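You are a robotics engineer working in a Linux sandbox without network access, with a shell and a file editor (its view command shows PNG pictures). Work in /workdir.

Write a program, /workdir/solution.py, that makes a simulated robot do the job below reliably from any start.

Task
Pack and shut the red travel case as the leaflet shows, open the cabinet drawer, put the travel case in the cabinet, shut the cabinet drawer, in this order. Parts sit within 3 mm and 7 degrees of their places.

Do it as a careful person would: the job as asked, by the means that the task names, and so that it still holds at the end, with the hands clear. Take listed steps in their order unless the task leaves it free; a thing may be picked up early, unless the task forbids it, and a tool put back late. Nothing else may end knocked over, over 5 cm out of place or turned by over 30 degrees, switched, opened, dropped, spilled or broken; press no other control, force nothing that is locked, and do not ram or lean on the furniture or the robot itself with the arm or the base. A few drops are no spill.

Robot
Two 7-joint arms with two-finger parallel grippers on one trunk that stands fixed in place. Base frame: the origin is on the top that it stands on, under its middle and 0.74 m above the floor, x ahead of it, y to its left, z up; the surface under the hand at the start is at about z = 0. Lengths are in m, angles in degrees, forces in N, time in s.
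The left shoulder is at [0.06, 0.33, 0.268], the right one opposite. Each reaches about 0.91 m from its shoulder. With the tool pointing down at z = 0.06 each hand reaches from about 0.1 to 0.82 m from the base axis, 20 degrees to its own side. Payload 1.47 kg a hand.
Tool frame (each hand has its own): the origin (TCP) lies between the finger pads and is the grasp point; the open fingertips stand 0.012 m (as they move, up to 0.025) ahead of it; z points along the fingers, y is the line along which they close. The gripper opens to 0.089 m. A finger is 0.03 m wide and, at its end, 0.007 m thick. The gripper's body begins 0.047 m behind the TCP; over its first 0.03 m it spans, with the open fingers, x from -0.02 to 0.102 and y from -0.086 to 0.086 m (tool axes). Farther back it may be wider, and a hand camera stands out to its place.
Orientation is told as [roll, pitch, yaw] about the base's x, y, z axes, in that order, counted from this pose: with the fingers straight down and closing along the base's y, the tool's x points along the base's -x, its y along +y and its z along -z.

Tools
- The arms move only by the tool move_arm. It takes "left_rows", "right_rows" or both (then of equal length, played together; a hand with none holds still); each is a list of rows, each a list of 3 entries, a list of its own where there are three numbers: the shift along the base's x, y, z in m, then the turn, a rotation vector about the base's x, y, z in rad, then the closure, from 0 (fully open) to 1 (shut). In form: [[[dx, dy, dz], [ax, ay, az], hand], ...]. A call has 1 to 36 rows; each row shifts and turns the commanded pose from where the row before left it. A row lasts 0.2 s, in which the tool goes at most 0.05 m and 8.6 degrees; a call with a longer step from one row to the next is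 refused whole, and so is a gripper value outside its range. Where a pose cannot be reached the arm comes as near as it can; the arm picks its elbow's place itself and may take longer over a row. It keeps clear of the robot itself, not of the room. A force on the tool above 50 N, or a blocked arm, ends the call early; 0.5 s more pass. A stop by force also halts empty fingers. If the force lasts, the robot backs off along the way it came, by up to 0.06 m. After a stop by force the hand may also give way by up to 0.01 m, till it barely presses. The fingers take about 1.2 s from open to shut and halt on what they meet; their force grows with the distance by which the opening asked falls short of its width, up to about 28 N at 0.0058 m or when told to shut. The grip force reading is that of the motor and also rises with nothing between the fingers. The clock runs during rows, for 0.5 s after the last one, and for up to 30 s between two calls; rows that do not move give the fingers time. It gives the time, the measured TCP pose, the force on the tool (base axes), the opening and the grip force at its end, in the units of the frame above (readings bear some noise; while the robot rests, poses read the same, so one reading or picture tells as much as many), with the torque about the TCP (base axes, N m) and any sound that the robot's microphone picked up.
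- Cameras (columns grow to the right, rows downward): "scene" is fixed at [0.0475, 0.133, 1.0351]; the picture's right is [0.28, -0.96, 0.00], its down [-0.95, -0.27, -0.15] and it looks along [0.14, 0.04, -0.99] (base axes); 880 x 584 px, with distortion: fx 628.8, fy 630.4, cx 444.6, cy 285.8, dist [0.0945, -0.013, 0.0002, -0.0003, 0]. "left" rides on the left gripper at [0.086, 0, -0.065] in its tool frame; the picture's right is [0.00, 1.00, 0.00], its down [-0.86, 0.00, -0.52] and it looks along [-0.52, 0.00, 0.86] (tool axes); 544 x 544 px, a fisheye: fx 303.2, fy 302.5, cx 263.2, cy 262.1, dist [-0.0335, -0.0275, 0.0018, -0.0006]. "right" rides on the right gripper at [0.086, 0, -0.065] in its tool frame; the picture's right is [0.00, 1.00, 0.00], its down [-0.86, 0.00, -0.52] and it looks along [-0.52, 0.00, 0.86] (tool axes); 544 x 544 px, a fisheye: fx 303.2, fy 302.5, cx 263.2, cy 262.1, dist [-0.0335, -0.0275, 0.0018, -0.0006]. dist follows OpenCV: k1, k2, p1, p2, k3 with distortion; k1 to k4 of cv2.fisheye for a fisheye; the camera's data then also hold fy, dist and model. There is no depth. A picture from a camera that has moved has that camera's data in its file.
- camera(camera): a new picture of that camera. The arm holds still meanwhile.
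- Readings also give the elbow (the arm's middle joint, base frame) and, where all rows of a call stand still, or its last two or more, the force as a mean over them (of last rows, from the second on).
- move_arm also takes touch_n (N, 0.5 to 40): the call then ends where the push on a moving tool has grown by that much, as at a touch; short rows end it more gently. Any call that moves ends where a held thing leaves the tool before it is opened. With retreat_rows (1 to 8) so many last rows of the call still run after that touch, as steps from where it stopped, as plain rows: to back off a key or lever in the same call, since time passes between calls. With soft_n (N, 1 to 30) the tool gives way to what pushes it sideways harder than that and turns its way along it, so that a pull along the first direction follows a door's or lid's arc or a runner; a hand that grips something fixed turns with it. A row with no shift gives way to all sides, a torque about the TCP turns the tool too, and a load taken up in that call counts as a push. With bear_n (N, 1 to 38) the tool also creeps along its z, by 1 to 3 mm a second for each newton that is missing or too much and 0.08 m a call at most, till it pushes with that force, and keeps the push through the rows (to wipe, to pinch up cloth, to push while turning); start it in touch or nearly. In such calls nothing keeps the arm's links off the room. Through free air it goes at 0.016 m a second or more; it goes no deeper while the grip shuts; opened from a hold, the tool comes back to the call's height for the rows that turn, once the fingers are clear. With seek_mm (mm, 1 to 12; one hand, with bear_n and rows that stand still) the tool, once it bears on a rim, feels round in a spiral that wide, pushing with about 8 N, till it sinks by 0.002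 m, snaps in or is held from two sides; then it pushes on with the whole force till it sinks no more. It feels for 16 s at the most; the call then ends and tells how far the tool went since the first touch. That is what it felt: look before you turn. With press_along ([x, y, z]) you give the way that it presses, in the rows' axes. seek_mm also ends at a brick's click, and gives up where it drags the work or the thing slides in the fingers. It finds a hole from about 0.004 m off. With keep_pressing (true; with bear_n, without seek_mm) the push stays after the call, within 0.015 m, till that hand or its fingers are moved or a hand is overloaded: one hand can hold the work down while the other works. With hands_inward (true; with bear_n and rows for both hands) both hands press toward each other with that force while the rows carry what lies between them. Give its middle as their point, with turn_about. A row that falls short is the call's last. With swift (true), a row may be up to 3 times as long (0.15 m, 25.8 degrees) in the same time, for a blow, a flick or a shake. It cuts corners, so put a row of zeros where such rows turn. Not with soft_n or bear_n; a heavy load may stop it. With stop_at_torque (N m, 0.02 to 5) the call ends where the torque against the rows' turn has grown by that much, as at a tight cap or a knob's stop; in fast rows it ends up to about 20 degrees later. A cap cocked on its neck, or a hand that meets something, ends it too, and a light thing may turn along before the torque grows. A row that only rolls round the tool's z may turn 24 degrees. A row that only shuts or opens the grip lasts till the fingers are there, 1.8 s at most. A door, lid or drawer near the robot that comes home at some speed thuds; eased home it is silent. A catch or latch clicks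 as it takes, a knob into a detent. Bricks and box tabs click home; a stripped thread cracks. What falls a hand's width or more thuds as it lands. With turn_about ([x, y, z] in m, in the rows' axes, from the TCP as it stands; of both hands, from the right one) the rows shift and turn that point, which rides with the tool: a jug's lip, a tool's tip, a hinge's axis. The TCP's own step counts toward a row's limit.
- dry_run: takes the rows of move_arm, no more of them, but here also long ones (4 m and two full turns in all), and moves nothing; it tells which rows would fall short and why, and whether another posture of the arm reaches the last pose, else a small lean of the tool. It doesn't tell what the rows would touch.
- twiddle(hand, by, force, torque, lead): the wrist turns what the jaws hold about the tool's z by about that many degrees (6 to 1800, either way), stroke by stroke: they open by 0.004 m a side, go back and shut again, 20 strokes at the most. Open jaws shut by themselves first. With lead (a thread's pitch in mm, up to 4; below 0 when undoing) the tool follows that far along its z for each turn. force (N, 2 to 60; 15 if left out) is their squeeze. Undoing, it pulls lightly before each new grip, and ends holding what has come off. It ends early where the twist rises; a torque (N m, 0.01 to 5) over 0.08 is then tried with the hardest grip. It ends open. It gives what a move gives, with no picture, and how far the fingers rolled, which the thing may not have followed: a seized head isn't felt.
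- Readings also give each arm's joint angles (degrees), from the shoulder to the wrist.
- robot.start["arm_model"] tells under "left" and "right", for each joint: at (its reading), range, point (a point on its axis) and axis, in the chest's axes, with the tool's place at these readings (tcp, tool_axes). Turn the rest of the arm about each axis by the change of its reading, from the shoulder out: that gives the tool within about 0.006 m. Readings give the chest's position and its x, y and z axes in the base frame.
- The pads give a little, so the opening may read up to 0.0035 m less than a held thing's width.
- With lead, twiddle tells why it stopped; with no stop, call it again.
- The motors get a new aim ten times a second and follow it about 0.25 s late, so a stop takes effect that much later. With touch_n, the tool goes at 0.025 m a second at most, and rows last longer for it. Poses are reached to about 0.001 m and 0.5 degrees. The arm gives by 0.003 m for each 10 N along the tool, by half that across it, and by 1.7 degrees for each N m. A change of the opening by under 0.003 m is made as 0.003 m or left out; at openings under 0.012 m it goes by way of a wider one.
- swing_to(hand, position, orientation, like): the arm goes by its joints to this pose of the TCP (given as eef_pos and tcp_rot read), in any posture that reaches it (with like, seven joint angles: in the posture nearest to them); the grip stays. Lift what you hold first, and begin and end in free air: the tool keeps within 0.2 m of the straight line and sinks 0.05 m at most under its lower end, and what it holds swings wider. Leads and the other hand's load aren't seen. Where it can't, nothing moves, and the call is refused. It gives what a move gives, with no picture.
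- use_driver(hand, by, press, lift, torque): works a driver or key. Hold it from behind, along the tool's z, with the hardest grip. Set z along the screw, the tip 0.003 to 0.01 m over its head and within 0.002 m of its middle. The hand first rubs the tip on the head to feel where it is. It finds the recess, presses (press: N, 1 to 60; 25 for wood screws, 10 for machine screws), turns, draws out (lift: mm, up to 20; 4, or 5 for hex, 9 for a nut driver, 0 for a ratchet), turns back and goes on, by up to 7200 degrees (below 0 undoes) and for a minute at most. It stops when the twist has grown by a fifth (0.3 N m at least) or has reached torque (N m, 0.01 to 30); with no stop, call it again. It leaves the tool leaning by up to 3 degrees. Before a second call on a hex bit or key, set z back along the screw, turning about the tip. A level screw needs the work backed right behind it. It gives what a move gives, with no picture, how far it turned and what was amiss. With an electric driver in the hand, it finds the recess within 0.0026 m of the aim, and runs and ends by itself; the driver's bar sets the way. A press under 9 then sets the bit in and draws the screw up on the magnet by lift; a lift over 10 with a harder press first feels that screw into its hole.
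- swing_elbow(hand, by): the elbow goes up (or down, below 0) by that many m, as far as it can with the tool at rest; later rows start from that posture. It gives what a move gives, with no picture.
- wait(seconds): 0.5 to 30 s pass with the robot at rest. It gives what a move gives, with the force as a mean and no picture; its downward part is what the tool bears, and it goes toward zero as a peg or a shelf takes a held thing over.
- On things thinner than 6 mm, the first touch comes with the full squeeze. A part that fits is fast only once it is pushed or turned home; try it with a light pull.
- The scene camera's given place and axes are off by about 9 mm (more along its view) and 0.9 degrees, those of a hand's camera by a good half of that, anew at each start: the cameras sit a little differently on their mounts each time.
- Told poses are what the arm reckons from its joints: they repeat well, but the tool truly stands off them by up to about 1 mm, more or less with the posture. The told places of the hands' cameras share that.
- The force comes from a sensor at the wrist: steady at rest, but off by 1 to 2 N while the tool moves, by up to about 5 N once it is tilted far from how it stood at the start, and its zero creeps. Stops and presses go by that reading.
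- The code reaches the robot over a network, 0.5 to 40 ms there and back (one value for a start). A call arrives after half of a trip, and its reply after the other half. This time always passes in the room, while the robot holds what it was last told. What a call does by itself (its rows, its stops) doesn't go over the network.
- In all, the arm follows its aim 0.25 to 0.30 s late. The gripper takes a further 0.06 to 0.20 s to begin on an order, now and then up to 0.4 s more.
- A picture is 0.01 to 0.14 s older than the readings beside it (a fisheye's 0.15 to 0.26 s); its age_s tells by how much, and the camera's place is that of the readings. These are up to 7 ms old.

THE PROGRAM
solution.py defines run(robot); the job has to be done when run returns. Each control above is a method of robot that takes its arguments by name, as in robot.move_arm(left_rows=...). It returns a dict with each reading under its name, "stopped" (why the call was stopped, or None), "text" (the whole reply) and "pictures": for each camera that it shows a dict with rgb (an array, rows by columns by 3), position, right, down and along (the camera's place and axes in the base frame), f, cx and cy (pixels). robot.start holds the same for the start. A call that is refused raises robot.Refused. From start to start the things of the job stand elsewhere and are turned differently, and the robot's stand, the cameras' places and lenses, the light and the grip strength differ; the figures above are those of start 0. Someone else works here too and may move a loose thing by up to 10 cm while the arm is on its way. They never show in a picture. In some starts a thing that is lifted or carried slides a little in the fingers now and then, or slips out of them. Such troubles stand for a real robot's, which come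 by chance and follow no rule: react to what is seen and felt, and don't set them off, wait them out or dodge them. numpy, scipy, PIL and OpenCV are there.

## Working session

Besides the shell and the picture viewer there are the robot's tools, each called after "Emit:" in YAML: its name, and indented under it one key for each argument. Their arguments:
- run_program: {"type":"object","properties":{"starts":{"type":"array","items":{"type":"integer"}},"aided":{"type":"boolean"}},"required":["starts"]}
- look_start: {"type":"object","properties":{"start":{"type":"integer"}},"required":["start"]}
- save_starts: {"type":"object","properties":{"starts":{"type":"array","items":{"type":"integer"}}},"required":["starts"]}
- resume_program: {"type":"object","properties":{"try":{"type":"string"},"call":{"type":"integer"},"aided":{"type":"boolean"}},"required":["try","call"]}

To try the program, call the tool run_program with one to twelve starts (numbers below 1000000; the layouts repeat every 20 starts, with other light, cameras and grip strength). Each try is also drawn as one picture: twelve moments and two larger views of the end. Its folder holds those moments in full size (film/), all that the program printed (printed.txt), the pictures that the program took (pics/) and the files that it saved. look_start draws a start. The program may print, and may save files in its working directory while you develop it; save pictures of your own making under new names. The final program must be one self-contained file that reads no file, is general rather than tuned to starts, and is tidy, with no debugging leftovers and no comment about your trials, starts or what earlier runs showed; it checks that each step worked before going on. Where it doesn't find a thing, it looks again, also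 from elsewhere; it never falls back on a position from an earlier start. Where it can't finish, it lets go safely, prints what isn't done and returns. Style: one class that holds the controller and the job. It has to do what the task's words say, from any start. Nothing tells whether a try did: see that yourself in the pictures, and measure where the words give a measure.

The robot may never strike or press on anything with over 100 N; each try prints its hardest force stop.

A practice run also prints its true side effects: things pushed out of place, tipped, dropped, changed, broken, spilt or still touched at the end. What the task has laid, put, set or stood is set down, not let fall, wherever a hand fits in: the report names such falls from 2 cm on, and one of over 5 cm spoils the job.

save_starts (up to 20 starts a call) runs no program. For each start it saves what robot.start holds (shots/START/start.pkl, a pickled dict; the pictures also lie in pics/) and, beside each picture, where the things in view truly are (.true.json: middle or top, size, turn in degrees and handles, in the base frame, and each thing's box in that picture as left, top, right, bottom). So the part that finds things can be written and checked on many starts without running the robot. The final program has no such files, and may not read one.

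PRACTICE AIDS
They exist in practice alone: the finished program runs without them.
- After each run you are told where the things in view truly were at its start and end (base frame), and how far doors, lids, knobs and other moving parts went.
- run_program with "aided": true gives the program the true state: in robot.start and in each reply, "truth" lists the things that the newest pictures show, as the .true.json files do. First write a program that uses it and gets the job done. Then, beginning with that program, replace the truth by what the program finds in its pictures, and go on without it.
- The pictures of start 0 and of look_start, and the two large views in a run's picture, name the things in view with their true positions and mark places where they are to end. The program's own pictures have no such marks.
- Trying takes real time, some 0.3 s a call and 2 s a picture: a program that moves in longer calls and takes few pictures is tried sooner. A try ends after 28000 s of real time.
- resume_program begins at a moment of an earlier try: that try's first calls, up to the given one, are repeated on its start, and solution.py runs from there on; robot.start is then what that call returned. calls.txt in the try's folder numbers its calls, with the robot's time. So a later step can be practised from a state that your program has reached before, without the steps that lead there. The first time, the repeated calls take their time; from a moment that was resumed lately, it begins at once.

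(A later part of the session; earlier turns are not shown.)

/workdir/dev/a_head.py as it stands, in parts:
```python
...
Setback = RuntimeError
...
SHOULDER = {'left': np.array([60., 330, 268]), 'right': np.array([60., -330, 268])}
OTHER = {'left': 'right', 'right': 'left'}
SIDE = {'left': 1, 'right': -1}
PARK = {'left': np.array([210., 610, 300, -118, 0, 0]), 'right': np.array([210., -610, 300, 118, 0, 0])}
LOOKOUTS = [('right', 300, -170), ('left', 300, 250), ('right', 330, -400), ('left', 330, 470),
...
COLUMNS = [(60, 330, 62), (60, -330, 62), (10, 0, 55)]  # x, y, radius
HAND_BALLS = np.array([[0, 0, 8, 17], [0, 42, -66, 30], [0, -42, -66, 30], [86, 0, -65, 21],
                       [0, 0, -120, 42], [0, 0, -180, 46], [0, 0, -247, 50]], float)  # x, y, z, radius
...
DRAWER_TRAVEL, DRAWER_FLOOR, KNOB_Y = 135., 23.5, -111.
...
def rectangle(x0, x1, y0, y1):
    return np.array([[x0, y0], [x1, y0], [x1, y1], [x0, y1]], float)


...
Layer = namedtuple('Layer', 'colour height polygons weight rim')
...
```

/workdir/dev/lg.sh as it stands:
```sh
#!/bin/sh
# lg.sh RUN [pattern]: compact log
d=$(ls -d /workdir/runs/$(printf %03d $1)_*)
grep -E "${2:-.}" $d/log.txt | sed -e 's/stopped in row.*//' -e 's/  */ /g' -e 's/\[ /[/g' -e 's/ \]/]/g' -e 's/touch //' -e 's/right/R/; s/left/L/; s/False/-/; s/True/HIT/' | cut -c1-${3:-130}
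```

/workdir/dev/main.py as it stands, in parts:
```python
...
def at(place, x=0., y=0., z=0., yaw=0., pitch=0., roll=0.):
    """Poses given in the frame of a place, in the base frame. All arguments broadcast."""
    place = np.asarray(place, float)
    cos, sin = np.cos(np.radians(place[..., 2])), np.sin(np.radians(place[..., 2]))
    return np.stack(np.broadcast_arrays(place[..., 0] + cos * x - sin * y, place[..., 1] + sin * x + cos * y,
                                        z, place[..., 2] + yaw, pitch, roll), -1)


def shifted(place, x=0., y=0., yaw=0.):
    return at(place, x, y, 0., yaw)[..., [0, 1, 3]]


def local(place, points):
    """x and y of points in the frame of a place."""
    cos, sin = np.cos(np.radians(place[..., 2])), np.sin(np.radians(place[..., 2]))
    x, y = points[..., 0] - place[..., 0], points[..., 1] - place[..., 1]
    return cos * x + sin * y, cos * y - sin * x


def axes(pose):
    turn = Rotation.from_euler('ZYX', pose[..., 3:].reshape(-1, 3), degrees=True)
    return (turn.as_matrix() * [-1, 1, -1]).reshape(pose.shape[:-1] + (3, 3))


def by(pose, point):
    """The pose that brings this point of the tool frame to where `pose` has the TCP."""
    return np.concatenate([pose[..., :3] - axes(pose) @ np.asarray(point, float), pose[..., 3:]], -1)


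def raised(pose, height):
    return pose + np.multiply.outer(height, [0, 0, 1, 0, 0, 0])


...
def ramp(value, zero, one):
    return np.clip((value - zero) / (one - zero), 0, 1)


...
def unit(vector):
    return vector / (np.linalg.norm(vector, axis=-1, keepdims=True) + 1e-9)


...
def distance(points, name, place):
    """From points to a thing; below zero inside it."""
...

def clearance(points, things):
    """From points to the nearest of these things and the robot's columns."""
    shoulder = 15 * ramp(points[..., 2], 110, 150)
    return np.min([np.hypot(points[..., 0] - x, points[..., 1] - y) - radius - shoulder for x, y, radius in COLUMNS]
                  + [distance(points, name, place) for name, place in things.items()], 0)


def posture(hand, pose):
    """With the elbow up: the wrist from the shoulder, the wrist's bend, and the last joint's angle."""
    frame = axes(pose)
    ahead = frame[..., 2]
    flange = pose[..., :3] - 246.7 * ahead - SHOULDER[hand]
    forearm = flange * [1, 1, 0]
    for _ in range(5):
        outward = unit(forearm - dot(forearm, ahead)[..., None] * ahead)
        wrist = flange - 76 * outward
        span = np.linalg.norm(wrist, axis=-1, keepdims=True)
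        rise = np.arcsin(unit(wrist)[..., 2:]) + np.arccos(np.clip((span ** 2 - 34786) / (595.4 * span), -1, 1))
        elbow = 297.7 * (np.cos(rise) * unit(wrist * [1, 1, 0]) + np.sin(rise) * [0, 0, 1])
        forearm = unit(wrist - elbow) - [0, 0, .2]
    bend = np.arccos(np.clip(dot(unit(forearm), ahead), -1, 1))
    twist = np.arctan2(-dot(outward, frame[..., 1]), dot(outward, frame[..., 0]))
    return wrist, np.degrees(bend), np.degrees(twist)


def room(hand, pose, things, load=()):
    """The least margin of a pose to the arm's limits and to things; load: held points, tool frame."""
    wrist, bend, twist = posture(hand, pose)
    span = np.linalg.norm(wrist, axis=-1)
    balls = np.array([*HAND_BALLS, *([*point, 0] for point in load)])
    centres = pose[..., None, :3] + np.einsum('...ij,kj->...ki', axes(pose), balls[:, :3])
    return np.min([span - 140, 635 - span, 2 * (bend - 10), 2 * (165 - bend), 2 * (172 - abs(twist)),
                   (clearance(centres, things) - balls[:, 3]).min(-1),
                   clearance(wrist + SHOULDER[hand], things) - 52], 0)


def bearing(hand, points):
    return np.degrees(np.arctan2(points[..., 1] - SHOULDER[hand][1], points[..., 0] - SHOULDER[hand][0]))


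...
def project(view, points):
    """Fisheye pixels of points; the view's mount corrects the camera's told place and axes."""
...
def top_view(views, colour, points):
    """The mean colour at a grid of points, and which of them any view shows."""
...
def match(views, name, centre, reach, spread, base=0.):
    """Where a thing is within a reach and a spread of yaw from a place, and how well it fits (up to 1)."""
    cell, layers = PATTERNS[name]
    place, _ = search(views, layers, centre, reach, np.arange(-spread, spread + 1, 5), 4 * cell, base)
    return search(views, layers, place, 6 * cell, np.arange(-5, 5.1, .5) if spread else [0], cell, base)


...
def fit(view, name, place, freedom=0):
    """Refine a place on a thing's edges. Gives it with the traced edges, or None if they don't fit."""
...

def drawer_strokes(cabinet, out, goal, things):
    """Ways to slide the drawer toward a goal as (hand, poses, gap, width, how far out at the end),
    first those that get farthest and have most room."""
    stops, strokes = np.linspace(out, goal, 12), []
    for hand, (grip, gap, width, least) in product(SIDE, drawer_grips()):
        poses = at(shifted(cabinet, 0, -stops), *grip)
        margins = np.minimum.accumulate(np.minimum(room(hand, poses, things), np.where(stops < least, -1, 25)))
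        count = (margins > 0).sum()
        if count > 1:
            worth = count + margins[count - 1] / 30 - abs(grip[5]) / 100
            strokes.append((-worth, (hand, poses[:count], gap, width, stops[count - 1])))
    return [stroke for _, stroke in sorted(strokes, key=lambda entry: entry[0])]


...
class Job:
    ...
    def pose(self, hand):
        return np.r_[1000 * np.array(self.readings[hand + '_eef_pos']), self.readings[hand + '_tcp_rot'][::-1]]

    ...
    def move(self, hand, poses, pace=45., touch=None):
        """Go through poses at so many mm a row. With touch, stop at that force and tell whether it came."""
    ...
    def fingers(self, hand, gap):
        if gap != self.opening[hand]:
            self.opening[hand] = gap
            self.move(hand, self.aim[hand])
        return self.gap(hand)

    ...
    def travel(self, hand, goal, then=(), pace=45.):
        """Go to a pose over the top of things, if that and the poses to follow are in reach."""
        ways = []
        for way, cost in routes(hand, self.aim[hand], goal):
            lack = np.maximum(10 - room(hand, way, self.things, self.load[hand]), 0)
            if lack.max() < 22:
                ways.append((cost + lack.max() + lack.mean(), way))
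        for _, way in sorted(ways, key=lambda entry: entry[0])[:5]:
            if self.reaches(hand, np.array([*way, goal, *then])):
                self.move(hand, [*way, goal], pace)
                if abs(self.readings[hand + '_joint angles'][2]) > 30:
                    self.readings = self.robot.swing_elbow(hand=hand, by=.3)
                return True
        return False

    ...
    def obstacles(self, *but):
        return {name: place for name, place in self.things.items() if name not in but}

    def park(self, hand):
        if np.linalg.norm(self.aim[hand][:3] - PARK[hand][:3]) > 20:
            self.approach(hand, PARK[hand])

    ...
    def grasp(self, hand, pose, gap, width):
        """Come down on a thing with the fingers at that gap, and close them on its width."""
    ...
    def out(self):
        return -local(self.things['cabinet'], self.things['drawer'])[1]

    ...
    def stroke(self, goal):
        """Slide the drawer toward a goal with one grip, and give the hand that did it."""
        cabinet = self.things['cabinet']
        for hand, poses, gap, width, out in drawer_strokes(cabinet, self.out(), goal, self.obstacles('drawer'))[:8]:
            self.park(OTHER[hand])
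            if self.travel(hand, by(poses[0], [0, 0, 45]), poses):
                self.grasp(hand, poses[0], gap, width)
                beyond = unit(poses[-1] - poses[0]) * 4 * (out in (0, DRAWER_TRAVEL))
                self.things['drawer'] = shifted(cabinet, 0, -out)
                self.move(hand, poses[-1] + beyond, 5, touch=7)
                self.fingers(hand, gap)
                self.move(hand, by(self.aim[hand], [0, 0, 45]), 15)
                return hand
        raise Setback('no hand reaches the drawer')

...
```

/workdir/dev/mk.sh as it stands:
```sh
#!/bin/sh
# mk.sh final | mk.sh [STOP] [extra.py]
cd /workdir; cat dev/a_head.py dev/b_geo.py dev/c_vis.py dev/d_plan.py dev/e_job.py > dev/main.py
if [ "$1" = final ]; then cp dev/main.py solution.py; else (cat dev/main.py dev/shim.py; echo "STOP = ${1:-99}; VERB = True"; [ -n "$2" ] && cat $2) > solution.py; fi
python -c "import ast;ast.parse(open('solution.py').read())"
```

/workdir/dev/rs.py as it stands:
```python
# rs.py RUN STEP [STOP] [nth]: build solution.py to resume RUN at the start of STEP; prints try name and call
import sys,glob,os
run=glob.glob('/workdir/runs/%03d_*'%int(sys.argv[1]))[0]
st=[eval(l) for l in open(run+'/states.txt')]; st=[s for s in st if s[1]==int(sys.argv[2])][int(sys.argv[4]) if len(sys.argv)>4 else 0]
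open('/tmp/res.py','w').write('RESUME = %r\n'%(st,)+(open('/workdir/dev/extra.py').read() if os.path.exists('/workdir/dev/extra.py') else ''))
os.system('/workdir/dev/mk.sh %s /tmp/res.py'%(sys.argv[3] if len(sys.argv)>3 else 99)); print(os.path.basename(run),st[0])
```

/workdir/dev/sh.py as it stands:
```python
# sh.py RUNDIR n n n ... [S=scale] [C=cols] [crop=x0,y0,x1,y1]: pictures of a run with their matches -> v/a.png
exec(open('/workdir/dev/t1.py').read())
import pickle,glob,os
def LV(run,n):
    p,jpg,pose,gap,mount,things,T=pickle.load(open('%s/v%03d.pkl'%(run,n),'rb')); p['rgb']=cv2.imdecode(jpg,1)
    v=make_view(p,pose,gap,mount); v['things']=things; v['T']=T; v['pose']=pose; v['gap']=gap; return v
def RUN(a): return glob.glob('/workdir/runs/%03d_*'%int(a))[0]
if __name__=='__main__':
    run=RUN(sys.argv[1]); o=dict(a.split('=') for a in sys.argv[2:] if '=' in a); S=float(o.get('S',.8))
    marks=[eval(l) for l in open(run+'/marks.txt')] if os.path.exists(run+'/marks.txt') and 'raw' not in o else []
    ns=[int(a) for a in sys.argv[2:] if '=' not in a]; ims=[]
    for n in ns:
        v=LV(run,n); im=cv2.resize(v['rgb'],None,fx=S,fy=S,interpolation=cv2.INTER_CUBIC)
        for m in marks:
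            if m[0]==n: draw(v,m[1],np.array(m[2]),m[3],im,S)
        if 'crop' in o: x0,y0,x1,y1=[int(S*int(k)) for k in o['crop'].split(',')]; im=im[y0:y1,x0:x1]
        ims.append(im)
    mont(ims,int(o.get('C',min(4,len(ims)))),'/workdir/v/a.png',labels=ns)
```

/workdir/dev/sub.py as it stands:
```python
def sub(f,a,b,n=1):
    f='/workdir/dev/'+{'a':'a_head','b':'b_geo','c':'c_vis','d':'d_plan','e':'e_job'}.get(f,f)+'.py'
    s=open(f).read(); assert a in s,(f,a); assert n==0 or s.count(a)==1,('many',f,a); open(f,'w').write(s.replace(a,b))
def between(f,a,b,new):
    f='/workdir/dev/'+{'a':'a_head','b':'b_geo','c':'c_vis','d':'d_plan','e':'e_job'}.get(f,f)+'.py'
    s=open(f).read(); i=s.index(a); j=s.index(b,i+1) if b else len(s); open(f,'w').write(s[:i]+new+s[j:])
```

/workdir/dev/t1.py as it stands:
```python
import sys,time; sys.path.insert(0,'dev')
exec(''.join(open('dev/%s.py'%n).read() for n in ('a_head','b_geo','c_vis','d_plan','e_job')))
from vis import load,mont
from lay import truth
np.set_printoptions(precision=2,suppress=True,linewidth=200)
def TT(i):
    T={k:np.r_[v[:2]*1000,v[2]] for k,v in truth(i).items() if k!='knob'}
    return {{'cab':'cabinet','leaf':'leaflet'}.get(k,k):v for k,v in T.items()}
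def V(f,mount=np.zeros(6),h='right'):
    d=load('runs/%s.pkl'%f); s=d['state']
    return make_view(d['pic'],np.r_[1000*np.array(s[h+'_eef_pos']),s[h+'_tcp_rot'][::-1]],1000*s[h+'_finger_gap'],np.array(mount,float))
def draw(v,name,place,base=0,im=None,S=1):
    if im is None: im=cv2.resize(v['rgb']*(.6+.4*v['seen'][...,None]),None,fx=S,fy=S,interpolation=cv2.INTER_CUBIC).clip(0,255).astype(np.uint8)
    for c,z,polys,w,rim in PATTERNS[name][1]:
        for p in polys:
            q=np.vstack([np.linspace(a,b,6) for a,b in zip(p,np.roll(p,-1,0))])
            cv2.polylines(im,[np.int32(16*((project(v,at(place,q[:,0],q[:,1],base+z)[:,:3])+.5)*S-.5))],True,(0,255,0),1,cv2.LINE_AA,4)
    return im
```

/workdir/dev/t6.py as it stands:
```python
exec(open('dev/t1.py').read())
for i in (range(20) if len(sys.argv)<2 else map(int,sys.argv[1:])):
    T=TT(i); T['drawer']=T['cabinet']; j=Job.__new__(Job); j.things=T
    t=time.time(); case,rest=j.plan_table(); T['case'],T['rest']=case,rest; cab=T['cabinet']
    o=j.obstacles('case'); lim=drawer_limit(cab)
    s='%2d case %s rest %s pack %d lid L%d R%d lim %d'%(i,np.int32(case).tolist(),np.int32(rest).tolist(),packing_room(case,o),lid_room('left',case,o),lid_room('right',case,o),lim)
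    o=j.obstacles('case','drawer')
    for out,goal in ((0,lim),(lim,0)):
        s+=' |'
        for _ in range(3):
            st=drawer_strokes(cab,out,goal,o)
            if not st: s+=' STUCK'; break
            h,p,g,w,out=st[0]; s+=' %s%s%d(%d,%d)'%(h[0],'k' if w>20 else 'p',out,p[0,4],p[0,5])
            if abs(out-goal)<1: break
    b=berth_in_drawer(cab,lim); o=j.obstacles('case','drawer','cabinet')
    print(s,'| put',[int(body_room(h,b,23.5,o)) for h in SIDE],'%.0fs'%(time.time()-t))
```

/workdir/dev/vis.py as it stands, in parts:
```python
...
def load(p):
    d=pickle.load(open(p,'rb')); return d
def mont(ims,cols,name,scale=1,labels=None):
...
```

View /workdir/v/a.png

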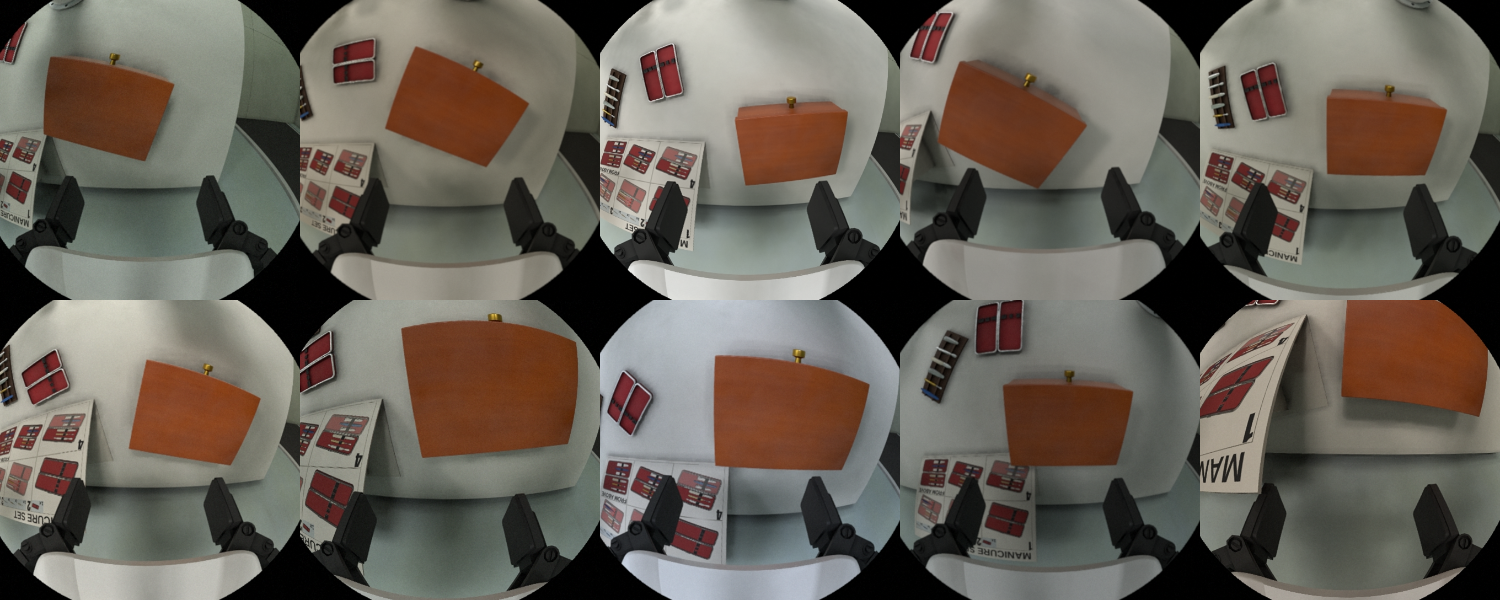

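```bash
cd /workdir && python - <<'E'
exec(open('dev/sub.py').read())
sub('a',"'left': np.array([210., 610, 300, -118, 0, 0])","'left': np.array([245., 680, 210, -118, 0, 0])")
between('b','def clearance(','def posture(','''def clearance(points, things, columns=COLUMNS):
    """From points to the nearest of these things and the robot's columns."""
    shoulder = 15 * ramp(points[..., 2], 110, 150)
    return np.min([np.hypot(points[..., 0] - x, points[..., 1] - y) - radius - shoulder for x, y, radius in columns]
                  + [distance(points, name, place) for name, place in things.items()], 0)


def hand_clearance(pose, things, load=(), columns=()):
    """From a hand and the points that it holds (tool frame) to the nearest thing or column."""
    balls = np.array([*HAND_BALLS, *([*point, 0] for point in load)])
    centres = pose[..., None, :3] + np.einsum('...ij,kj->...ki', axes(pose), balls[:, :3])
    return (clearance(centres, things, columns) - balls[:, 3]).min(-1)


''')
between('b','def room(','def bearing(','''def room(hand, pose, things, load=()):
    """The least margin of a pose to the arm's limits, to the rest of the robot and to things."""
    wrist, bend, twist = posture(hand, pose)
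    span = np.linalg.norm(wrist, axis=-1)
    columns = COLUMNS + [(*SHOULDER[OTHER[hand]][:2], 77)]
    return np.min([span - 140, 635 - span, 2 * (bend - 10), 2 * (165 - bend), 2 * (172 - abs(twist)),
                   hand_clearance(pose, things, load, columns),
                   clearance(wrist + SHOULDER[hand], things, columns) - 52], 0)


''')
sub('e','''            if lack.max() < 22:
''','''            cruise = way[way[:, 2] == way[:, 2].max()]
            if lack.max() < 22 and hand_clearance(cruise, self.things, self.load[hand]).min() > 1:
''')
sub('d','''        margins = np.minimum.accumulate(np.minimum(room(hand, poses, things), np.where(stops < least, -1, 25)))
        count = (margins > 0).sum()
        if count > 1:
            worth = count + margins[count - 1] / 30 - abs(grip[5]) / 100
            strokes.append((-worth, (hand, poses[:count], gap, width, stops[count - 1])))
''','''        margins = np.minimum.accumulate(np.min([room(hand, poses, things), room(hand, withdrawal(poses)[1], things),
                                                np.where(stops < least, -1, 30)], 0))
        most = (margins > 0).sum()
        for count in range(most, 1, -3):
            worth = count + margins[count - 1] / 20 - abs(grip[5]) / 100
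            strokes.append((-worth, (hand, poses[:count], gap, width, stops[count - 1])))
''')
sub('d','''def drawer_strokes(''','''def withdrawal(pose):
    """Back along the fingers from a grip on the drawer, then up."""
    back = by(pose, [0, 0, 45])
    return back, raised(back, 35)


def drawer_strokes(''')
between('e',"        for hand, poses, gap, width, out in drawer_strokes(","        raise Setback('no hand reaches the drawer')",'''        for hand, poses, gap, width, out in drawer_strokes(cabinet, self.out(), goal, self.obstacles('drawer'))[:30]:
            self.park(OTHER[hand])
            if self.travel(hand, withdrawal(poses[0])[0], [*poses, *withdrawal(poses[-1])]):
                self.grasp(hand, poses[0], gap, width)
                beyond = unit(poses[-1] - poses[0]) * 4 * (out in (0, DRAWER_TRAVEL))
                self.things['drawer'] = shifted(cabinet, 0, -out)
                self.move(hand, poses[-1] + beyond, 5, touch=7)
                self.fingers(hand, gap)
                self.move(hand, withdrawal(self.aim[hand]), 15)
                return hand
''')
E
time python dev/t6.py | cut -d'|' -f2- | cat -n; python dev/rs.py 31 12
```

```text
     1	 lk135(-25,-20) | lk0(-25,-20) | put [27, -12] 3s
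     2	 lk135(-10,20) | lk0(-10,20) | put [23, 25] 3s
     3	 lk135(-25,-20) | lk0(-25,-20) | put [30, 22] 3s
     4	 rk135(10,-20) | rk0(10,-20) | put [73, 50] 3s
     5	 lk135(-25,-20) | lk0(-25,-20) | put [49, 36] 3s
     6	 rk135(10,-20) | rk0(10,-20) | put [61, 68] 3s
     7	 lk135(25,35) | lk0(25,35) | put [38, 31] 3s
     8	 lk133(-10,20) | lk0(-10,20) | put [18, 29] 2s
     9	 lk135(-25,-35) | lk0(-25,-35) | put [43, 34] 2s
    10	 rk135(-10,0) | rk0(-10,0) | put [47, 73] 2s
    11	 rk122(-10,20) lp135(25,0) | rp61(0,0) rk0(-10,0) | put [42, 61] 3s
    12	 rk135(-10,0) | rk0(-10,0) | put [40, 73] 3s
    13	 lk135(-10,-20) | lk0(-10,-20) | put [66, 62] 3s
    14	 rk135(-10,20) | rk0(-10,20) | put [40, 61] 3s
    15	 rk122(10,-20) lp135(25,0) | lk12(10,-35) rk0(-10,0) | put [55, 58] 4s
    16	 rk135(-10,0) | rk0(-10,0) | put [43, 82] 3s
    17	 lk120(10,-20) | lk0(10,-20) | put [15, 26] 3s
    18	 lk135(-10,0) | lk0(-10,0) | put [49, 61] 3s
    19	 rk73(-10,20) lp135(25,0) | lp61(25,0) rk0(-10,20) | put [35, 38] 3s
    20	 rk135(-10,0) | rk0(-10,0) | put [65, 80] 2s
031_start13 469
real	0m54.889s
user	0m53.971s
sys	0m0.974s
```

Emit:
resume_program:
  try: "031_start13"
  call: 469
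  aided: false

```text
start 13: the program ran to its end; ended at 978 s after 228 calls; force stops 0; side effects: none; picture: runs/033_start13/film.png
truly, at the start (base frame, m): travel case middle [0.217, -0.016, 0.007], turned 0.0 degrees; knurled cuticle pusher middle [0.36, -0.211, 0.02], turned -95.0 degrees; brass ear pick middle [0.456, -0.22, 0.02], turned -95.0 degrees; pocket nail file middle [0.392, -0.214, 0.02], turned -95.0 degrees; fingernail clipper middle [0.328, -0.208, 0.021], turned -95.0 degrees; slant tweezers middle [0.488, -0.222, 0.021], turned -95.0 degrees; toenail clipper middle [0.424, -0.217, 0.022], turned -95.0 degrees; cabinet drawer middle [0.388, 0.283, 0.034], slid to 0.0 (shut 0.0, open 0.135); one drawer cabinet middle [0.416, 0.288, 0.046], turned -80.0 degrees; tool rest middle [0.408, -0.215, 0.009], turned -95.0 degrees; travel case lid middle [0.217, 0.042, 0.004], turned to 180.0 degrees (shut 0.0, open 180.0); knurled cuticle pusher elastic middle [0.195, 0.058, 0.009], slid to -0.0 (shut 0.0, open 0.004); brass ear pick elastic middle [0.195, 0.042, 0.009], slid to -0.0 (shut 0.0, open 0.004); manicure leaflet middle [0.643, -0.111, 0.133], turned -95.0 degrees; pocket nail file elastic middle [0.195, 0.025, 0.009], slid to -0.0 (shut 0.0, open 0.004); toenail clipper elastic middle [0.195, -0.032, 0.008], slid to -0.0 (shut 0.0, open 0.004)
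truly, at the end (base frame, m): travel case middle [0.265, 0.259, 0.03], turned -80.0 degrees; cabinet drawer middle [0.263, 0.26, 0.034], slid to 0.1273 (shut 0.0, open 0.135); cabinet top [0.27, 0.261, 0.023], turned -80.0 degrees; one drawer cabinet middle [0.416, 0.288, 0.046], turned -80.0 degrees; travel case lid middle [0.265, 0.259, 0.046], turned to -0.0 degrees (shut 0.0, open 180.0)
truly, parts that move: cabinet drawer slides from 0 (shut) to 135 (open) mm: 0 at the start, 0 to 135 on the way, 127.3 at the end; travel case lid turns from 0 (shut) to 180 (open) degrees: 180 at the start, -0 to 180 on the way, -0 at the end; knurled cuticle pusher elastic slides from 0 (shut) to 4 (open) mm: -0 at the start, -0 to 0.3 on the way, 0.3 at the end; brass ear pick elastic slides from 0 (shut) to 4 (open) mm: -0 at the start, -0 to 0.3 on the way, 0.3 at the end; pocket nail file elastic slides from 0 (shut) to 4 (open) mm: -0 at the start, -0 to 0.3 on the way, 0.3 at the end; toenail clipper elastic slides from 0 (shut) to 4 (open) mm: -0 at the start, -0 to 0.5 on the way, 0.5 at the end; slant tweezers elastic slides from 0 (shut) to 4 (open) mm: 0.4 at the start, 0.4 to 0.4 on the way, 0.4 at the end; fingernail clipper elastic slides from 0 (shut) to 4 (open) mm: 0.5 at the start, 0.5 to 0.5 on the way, 0.5 at the end
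open the drawer: the fingers met something on the way down
open the drawer: the fingers met something on the way down
shut the drawer: the fingers met something on the way down
shut the drawer: the fingers met something on the way down
shut the drawer: the drawer is not to be seen
shut the drawer: the drawer is not to be seen
Not done: shut the drawer, tidy up
```

```bash
cd /workdir && dev/lg.sh 33 . 130 | grep -v -E '^ (match cabinet|dry run)' | head -90; dev/lg.sh 33 'dry run' | wc -l
```

```text
== 12 clear the drawer's way call 469 t=687 real 0
 elbow {'hand': 'R', 'by': 0.3} [-42 -33 -15 134 -8 78 8] [-0.037, -0.261, 0.541] 
 pic 1 L [283.6 234.3 245.5 -137.9 17.7 0.] j [3 -61 27 157 8 71 59] t=700
 fit cabinet (array([415.2, 288.9, -79.5]), 46)
 match knob [307.1 268.8 -79.5] d [-0. 68.5 0.] 0.96
== 13 open the drawer call 476 t=700 real 7
 pic 2 L [285.6 232.5 245.5 -137.9 17.7 0.] j [3 -60 27 157 8 71 59] t=704
 fit cabinet (array([415.3, 289.1, -79.5]), 46)
 match knob [307.1 269. -79.5] d [0. 68.5 0.] 0.96
 L HIT [298.9 258.6 55. 10.4 -25.2 35.] off [-1.5 -2.1 2.1] F [0.3 0.9 -0.3] gap 44.9 
open the drawer: the fingers met something on the way down
== 13 open the drawer call 508 t=726 real 39
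 pic 3 L [386. 304.6 245.5 30.5 17.8 0.] j [29 -17 -27 128 1 82 -146] t=731
 fit cabinet (array([415.3, 288.5, -79.5]), 40)
 match knob [306.6 268.4 -79.5] d [0. 68. 0.] 0.91
 elbow {'hand': 'L', 'by': 0.3} [24 -25 11 165 -21 49 61] [-0.016, 0.3529, 0.5549] 
 L HIT [302.7 262.6 57.2 -169.5 9.7 -20.] off [0.7 -0.7 2.1] F [-0.5 1.1 -1.2] gap 44.9 
open the drawer: the fingers met something on the way down
== 13 open the drawer call 540 t=752 real 71
 pic 4 L [292. 226. 245.6 -129.6 18.2 -0.2] j [18 -50 16 154 -5 71 82] t=756
 fit cabinet (array([415.2, 288.8, -79.5]), 46)
 match knob [307. 268.7 -79.5] d [0. 68.5 0.] 0.95
 elbow {'hand': 'L', 'by': 0.3} [-43 -13 -17 134 -4 59 3] [0.0328, 0.3258, 0.564] 
 R - [300. 262.8 54.9 10.4 -24.9 20.2] off [0.8 -0.3 0.7] F [0.2 0. -0.9] gap 45.2 
 closed R [300.7 261.9 53.9 10.3 -24.8 20.1] gap 22.8 grip 28.2 F [0.9 -2.5 -1.]
 R - [193.7 242.1 53.9 9.8 -24.8 20.2] off [3.1 -0.8 -0.3] F [3.4 1.5 -0.7] gap 22.4 
 stroke R
 elbow {'hand': 'R', 'by': 0.3} [44 29 13 77 11 69 -77] [0.186, -0.187, 0.4969] 
 pic 5 R [372.4 225.9 246.6 -49.4 18. 0.1] j [44 29 13 77 11 69 -77] t=799
 fit cabinet (array([416.6, 287.5, -80.1]), 41)
 match knob [201.3 250.4 -80.1] d [-0.5 -40. 0.] 0.49
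 elbow {'hand': 'L', 'by': 0.3} [24 -30 21 160 -4 68 144] [-0.0471, 0.3571, 0.544] 
 L - [230.2 245.1 86.8 -79.8 25.3 0.] off [-0.1 0.9 0.1] F [0.1 0.8 -0.3] gap 29.9 
 closed L [229.7 245.1 86.7 -79.8 25.3 -0.1] gap 11.6 grip 27.6 F [-0.7 0.5 -0.5]
 L HIT [200.6 239.8 86.9 -79.7 25.3 0.2] off [1.3 1. 0.2] F [1. 0.7 -0.4] gap 11.6 
 stroke L
 pic 6 L [364.4 219.8 245.9 -60. 18. -0.3] j [12 -17 13 129 -6 81 146] t=833
 fit cabinet (array([413.6, 288. , -79.6]), 37)
 match knob [171.3 245.2 -79.6] d [-1.5 -67.5 0.] 0.38
== 14 put the case in the drawer call 591 t=833 real 116
 elbow {'hand': 'L', 'by': 0.3} [-25 -15 -34 133 -10 60 8] [0.013, 0.34, 0.5621] 
 elbow {'hand': 'R', 'by': 0.3} [35 13 30 104 -3 46 -11] [0.1379, -0.2419, 0.542] 
 pic 7 R [317.4 211.2 246.7 -102.1 17.6 0.] j [35 13 30 104 -3 46 -11] t=849
 fit cabinet (array([416.6, 287.8, -80.]), 40)
 match knob [174.6 246.6 -80.] d [-1.5 -67. 0.] 0.37
 pic 8 R [288.4 -63.7 122.3 -122. 18. 0.3] j [32 -24 20 164 26 22 -28] t=854
 match shut case [322.7 -10.6 -135.7] d [-1. 2. 0.] 0.91
 elbow {'hand': 'R', 'by': 0.3} [17 7 32 140 -7 34 11] [0.128, -0.2791, 0.553] 
 R - [323. -11.3 30.7 -135.5 -0.1 0.2] off [0.3 -0.7 0.7] F [0. 0.1 -0.1] gap 74.8 
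 closed R [322.9 -11.3 30.8 -135.5 -0.1 0.2] gap 56.1 grip 27.5 F [-0.1 0.1 0.1]
 elbow {'hand': 'R', 'by': 0.3} [59 36 16 85 -11 59 -22] [0.1569, -0.1388, 0.4748] 
 R HIT [257.6 258.8 54.6 -79.9 -0.1 0.1] off [1.3 -0.7 3.1] F [0.3 0.3 -0.1] gap 56.1 
 pic 9 R [268.4 198.2 165.4 -80. 17.8 0.] j [43 14 24 116 7 35 -39] t=882
 match shut case [258.9 257. -80.9] d [2. 1. -1.] 0.89
== 15 shut the drawer call 620 t=882 real 145
 elbow {'hand': 'L', 'by': 0.3} [34 -52 4 157 -15 72 82] [-0.1079, 0.4412, 0.488] 
 pic 10 L [287.1 230.7 245.3 -138.3 18.1 0.] j [34 -52 4 157 -15 72 82] t=900
 fit cabinet (array([414.2, 288.2, -79.4]), 46)
 match knob [182.2 242.3 -79.4] d [2.5 -58. 0.] 0.27
 pic 11 L [287.1 230.8 305.6 -138.2 18.1 0.1] j [33 -52 4 147 -14 81 79] t=903
 fit cabinet (array([414.6, 288.6, -79.4]), 46)
 match knob [186.9 241.3 -79.4] d [4.5 -54. 0.] 0.40
 elbow {'hand': 'L', 'by': 0.3} [-34 -14 -26 133 -7 59 5] [0.0229, 0.333, 0.5631] 
 elbow {'hand': 'L', 'by': 0.3} [52 -18 13 162 -13 68 86] [0.023, 0.3579, 0.562] 
 L HIT [179.6 212.1 89.2 -169.6 10. -35.1] off [-3.1 -26. 35.5] F [0.2 1.3 -0.2] gap 45.2 
shut the drawer: the fingers met something on the way down
== 15 shut the drawer call 651 t=927 real 175
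 pic 12 L [291.6 225.1 245.6 -129.5 17.7 0.1] j [37 -47 1 154 -17 74 94] t=932
 fit cabinet (array([414.2, 288.4, -79.6]), 46)
 match knob [189. 244.4 -79.6] d [2.5 -51. 0.] 0.38
 elbow {'hand': 'L', 'by': 0.3} [-38 -13 -22 133 -6 59 4] [0.0299, 0.331, 0.5641] 
 L HIT [184.9 220.1 77.2 9.9 -10.4 34.9] off [-0.2 -19.1 23.5] F [-2.5 0.4 1.3] gap 42.8 
shut the drawer: the fingers met something on the way down
== 15 shut the drawer call 673 t=956 real 198
 pic 13 L [384.7 305.7 246.1 30.1 18.3 0.2] j [30 -17 -29 128 1 82 -146] t=961
 fit cabinet (array([414.3, 288.3, -79.4]), 40)
 match knob [179. 246.4 -79.4] d [-2. -60.5 0.] 0.15
 pic 14 L [384.3 305.9 305.8 30.1 18.3 0.2] j [30 -18 -28 119 1 92 -144] t=964
 fit cabinet (array([414.1, 288.3, -79.4]), 40)
 match knob [180.7 244.3 -79.4] d [0.5 -59. 0.] 0.15
 pic 15 L [384.3 305.9 206.2 30.1 18.3 0.2] j [30 -15 -29 133 2 76 -148] t=968
 fit cabinet (array([413.7, 288.3, -79.5]), 39)
 match knob [178.4 246.3 -79.5] d [-1.5 -60.5 0.] 0.21
shut the drawer: the drawer is not to be seen
== 15 shut the drawer call 685 t=968 real 206
 pic 16 L [384.5 303.7 245.3 30.1 18.3 0.2] j [30 -17 -28 128 1 82 -146] t=971
 fit cabinet (array([413.7, 288.4, -79.5]), 40)
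 match knob [178.9 246.5 -79.5] d [-1.5 -60. 0.] 0.19
 pic 17 L [384.5 303.7 305.3 30.1 18.2 0.1] j [30 -18 -27 119 1 92 -144] t=974
 fit cabinet (array([413.7, 288.4, -79.4]), 41)
73
```

View /workdir/runs/033_start13/film.png

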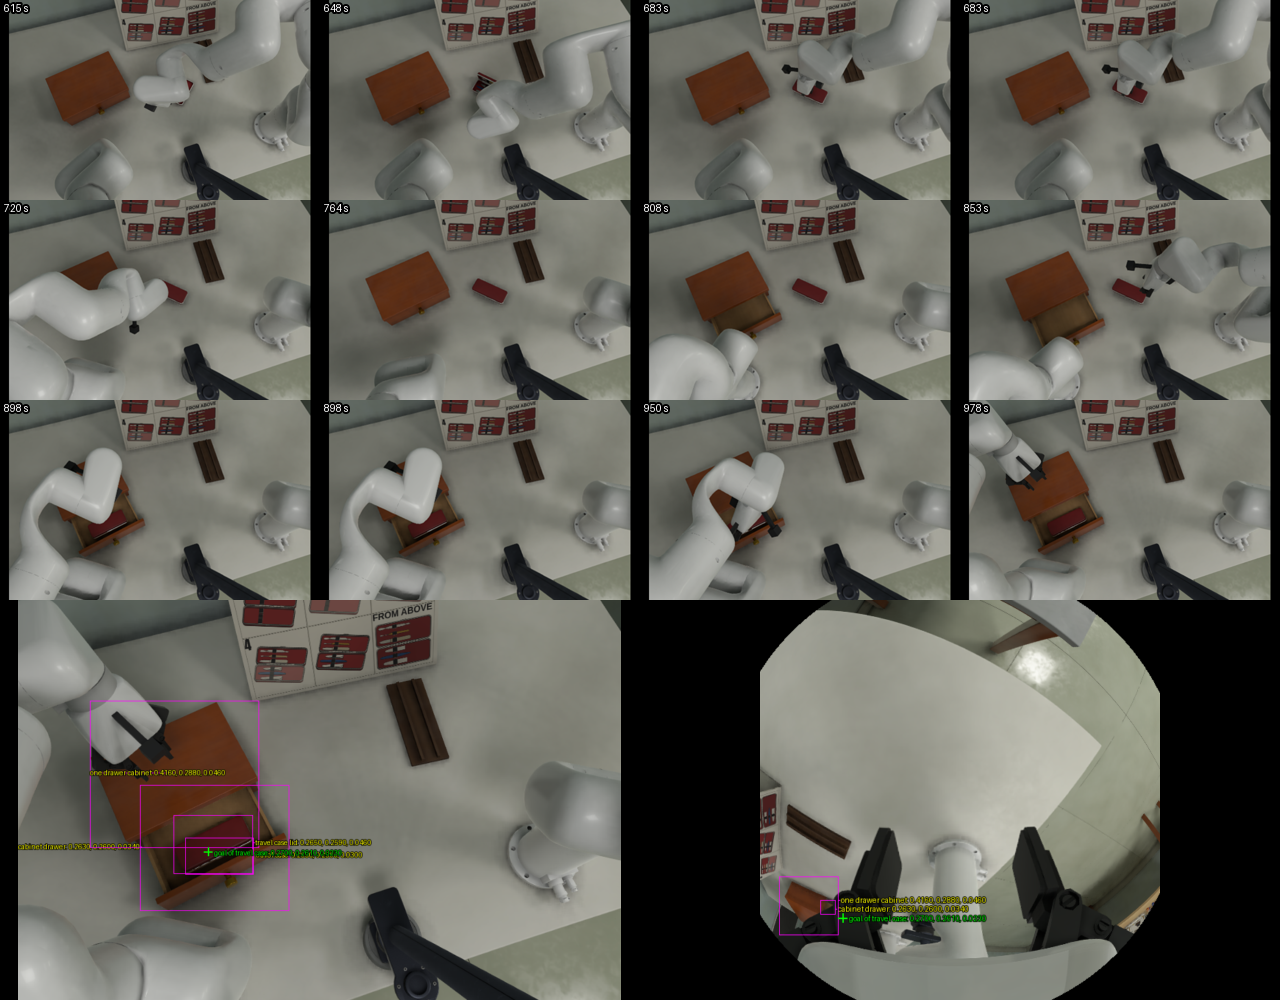

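```bash
cd /workdir && python dev/sh.py 33 6 7 10 13 S=0.8; grep -h "True" runs/033_start13/log.txt | cut -c1-220 | head; grep -n -i "asked" runs/033_start13/calls.txt | head -5 | cut -c1-400; sed -n 500,506p runs/033_start13/calls.txt | cut -c1-300
```

```text
    touch left True [298.9 258.6  55.   10.4 -25.2  35. ] off [-1.5 -2.1  2.1] F [ 0.3  0.9 -0.3] gap 44.9  stopped in row 10 (left hand): the force on the tool changed
    touch left True [ 302.7  262.6   57.2 -169.5    9.7  -20. ] off [ 0.7 -0.7  2.1] F [-0.5  1.1 -1.2] gap 44.9  stopped in row 9 (left hand): the force on the tool changed 
    touch left True [200.6 239.8  86.9 -79.7  25.3   0.2] off [1.3 1.  0.2] F [ 1.   0.7 -0.4] gap 11.6  stopped in row 7 (left hand): the force on the tool changed 
    touch right True [257.6 258.8  54.6 -79.9  -0.1   0.1] off [ 1.3 -0.7  3.1] F [ 0.3  0.3 -0.1] gap 56.1  stopped in row 23 (right hand): the force on the tool change
    touch left True [ 179.6  212.1   89.2 -169.6   10.   -35.1] off [ -3.1 -26.   35.5] F [ 0.2  1.3 -0.2] gap 45.2  stopped in row 2 (left hand): the force on the tool changed 
    touch left True [184.9 220.1  77.2   9.9 -10.4  34.9] off [ -0.2 -19.1  23.5] F [-2.5  0.4  1.3] gap 42.8  stopped in row 6 (left hand): the force on the tool changed 
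500 709.1 s dry_run
501 709.1 s dry_run
502 709.1 s dry_run
503 709.3 s dry_run
504 717.1 s move_arm
505 719.6 s move_arm
506 720.8 s move_arm
```

View /workdir/v/a.png

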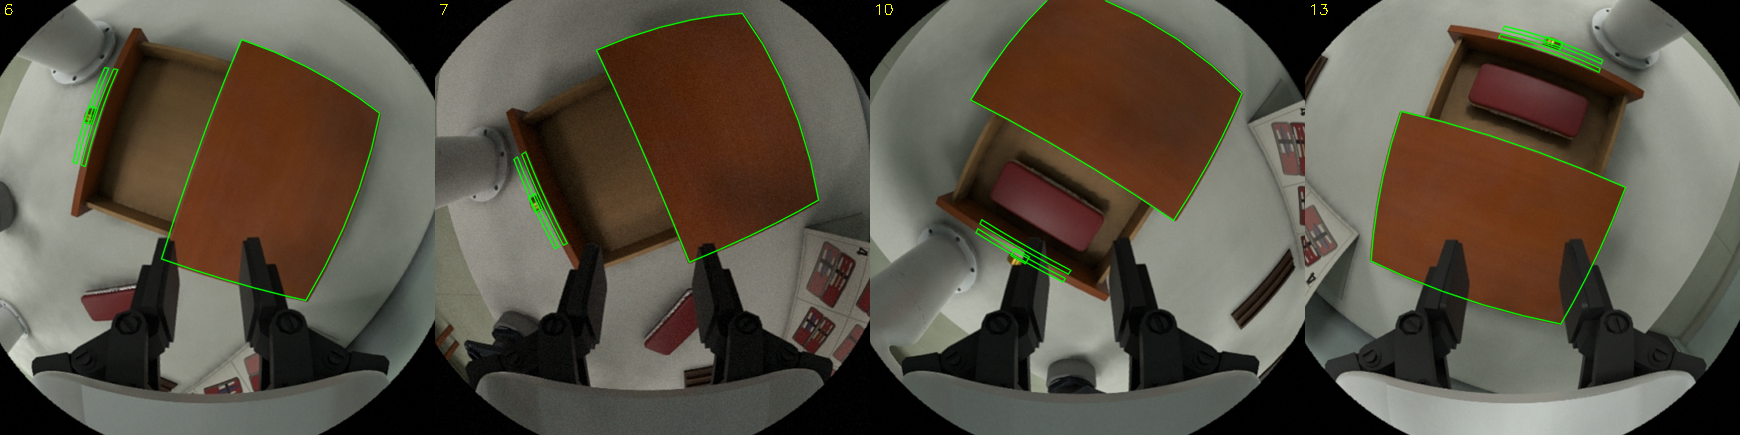

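```bash
cd /workdir && python - <<'E'
exec(open('dev/sub.py').read())
between('a',"    'knob': (.5,","    'leaflet': (2,","""    'drawer': (.5, [Layer('orange', 73, [rectangle(-110, 110, 0, 6)], 1, 0),
                    Layer('orange', 73, [rectangle(-110, 110, -6, 0)], -1, 0)]),
    'knob': (.5, [Layer('brass', 44, [rectangle(-11, 11, -6, 6)], 1, 4)]),
""")
E
cat > dev/t7.py <<'E'
exec(open('/workdir/dev/sh.py').read().split("if __name__")[0])
for r,ns in ((31,(4,6,7,8,9)),(33,(1,3,5,6,7,10,11,12,13,14,15))):
  for n in ns:
    v=LV(RUN(r),n); c,s=match([v],'cabinet',v['things']['cabinet'],30,60); c,e=fit(v,'cabinet',c)
    k,s2=match([v],'drawer',shifted(c,0,-87-67.5),(0,76),0)
    k2,s3=match([v],'knob',shifted(c,0,KNOB_Y),(2,8),0)
    print(r,n,c,'%.2f'%s,len(e[0]),'out %.1f score %.2f'%(-87-local(c,k)[1],s2), 'knob %.1f %.2f'%(KNOB_Y-local(c,k2)[1],s3))
E
python dev/t7.py
```

```text
31 4 [415.09 288.78 -79.5 ] 0.93 46 out 5.0 score 0.91 knob -1.5 0.39
31 6 [413.62 289.56 -79.82] 0.88 46 out 53.0 score 0.91 knob 9.5 -0.40
31 7 [417.18 288.72 -80.5 ] 0.91 37 out 5.5 score 0.75 knob 11.0 -1.00
31 8 [417.22 288.9  -80.38] 0.94 40 out 5.0 score 0.80 knob 11.0 -1.00
31 9 [416.98 288.79 -80.48] 0.90 35 out 5.0 score 0.70 knob 11.0 -1.00
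33 1 [415.27 288.87 -79.48] 0.93 46 out 5.0 score 0.91 knob -1.5 0.38
33 3 [415.3  288.53 -79.49] 0.76 40 out 5.5 score 0.91 knob -1.0 0.36
33 5 [416.62 287.74 -79.84] 0.79 41 out 5.0 score 0.79 knob 11.0 -1.00
33 6 [413.7  288.04 -79.6 ] 0.80 37 out 5.5 score 0.77 knob 11.0 -1.00
33 7 [416.57 287.94 -79.81] 0.93 40 out 5.0 score 0.80 knob 11.0 -1.00
33 10 [414.07 288.17 -79.46] 0.92 46 out 5.0 score 0.82 knob 0.5 -1.00
33 11 [414.59 288.6  -79.45] 0.95 46 out 5.0 score 0.81 knob 1.5 -1.00
33 12 [414.35 288.45 -79.52] 0.93 46 out 5.0 score 0.82 knob 11.0 -0.80
33 13 [414.14 288.3  -79.36] 0.74 40 out 5.5 score 0.81 knob 6.5 -0.76
33 14 [414.17 288.33 -79.54] 0.82 40 out 5.5 score 0.81 knob 7.0 -0.69
33 15 [413.72 288.42 -79.44] 0.68 39 out 5.5 score 0.81 knob 5.0 -0.74
```

```bash
cd /workdir && cat > dev/t7.py <<'E'
exec(open('/workdir/dev/sh.py').read().split("if __name__")[0])
for r,ns in ((31,(4,6,7,8,9)),(33,(1,3,5,6,7,10,11,12,13,14,15))):
  for n in ns:
    v=LV(RUN(r),n); c,s=match([v],'cabinet',v['things']['cabinet'],30,60); c,e=fit(v,'cabinet',c)
    k,s2=match([v],'drawer',shifted(c,0,-87-78),(0,62),0)
    print(r,n,'out %.1f score %.2f'%(-87-local(c,k)[1],s2))
v=LV(RUN(33),13); c,s=match([v],'cabinet',v['things']['cabinet'],30,60); c,e=fit(v,'cabinet',c)
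ims=[]
for r,n in ((33,1),(33,6),(33,7),(33,13)):
    v=LV(RUN(r),n); c,s=match([v],'cabinet',v['things']['cabinet'],30,60); c,e=fit(v,'cabinet',c)
    y,x=np.mgrid[-60:-270:-.7,-140:140:.7]
    P=at(c,x,y,73)[...,:3]
    im=cv2.remap(v['rgb'],project(v,P).astype(np.float32),None,cv2.INTER_CUBIC)
    o=np.uint8(255*top_view([v],'orange',P)[0]); b=np.uint8(255*top_view([v],'brass',P)[0])
    ims.append(np.vstack([im,np.dstack([o,b,b*0])]))
mont(ims,4,'v/a.png')
E
python dev/t7.py
```

```text
31 4 out 18.0 score 0.02
31 6 out 53.0 score 0.91
31 7 out 134.5 score 0.60
31 8 out 134.0 score 0.66
31 9 out 134.0 score 0.61
33 1 out 17.5 score 0.02
33 3 out 17.0 score 0.02
33 5 out 108.0 score 0.72
33 6 out 134.0 score 0.57
33 7 out 134.0 score 0.46
33 10 out 134.5 score 0.43
33 11 out 134.5 score 0.42
33 12 out 132.5 score 0.44
33 13 out 126.5 score 0.43
33 14 out 119.0 score 0.40
33 15 out 126.5 score 0.50
```

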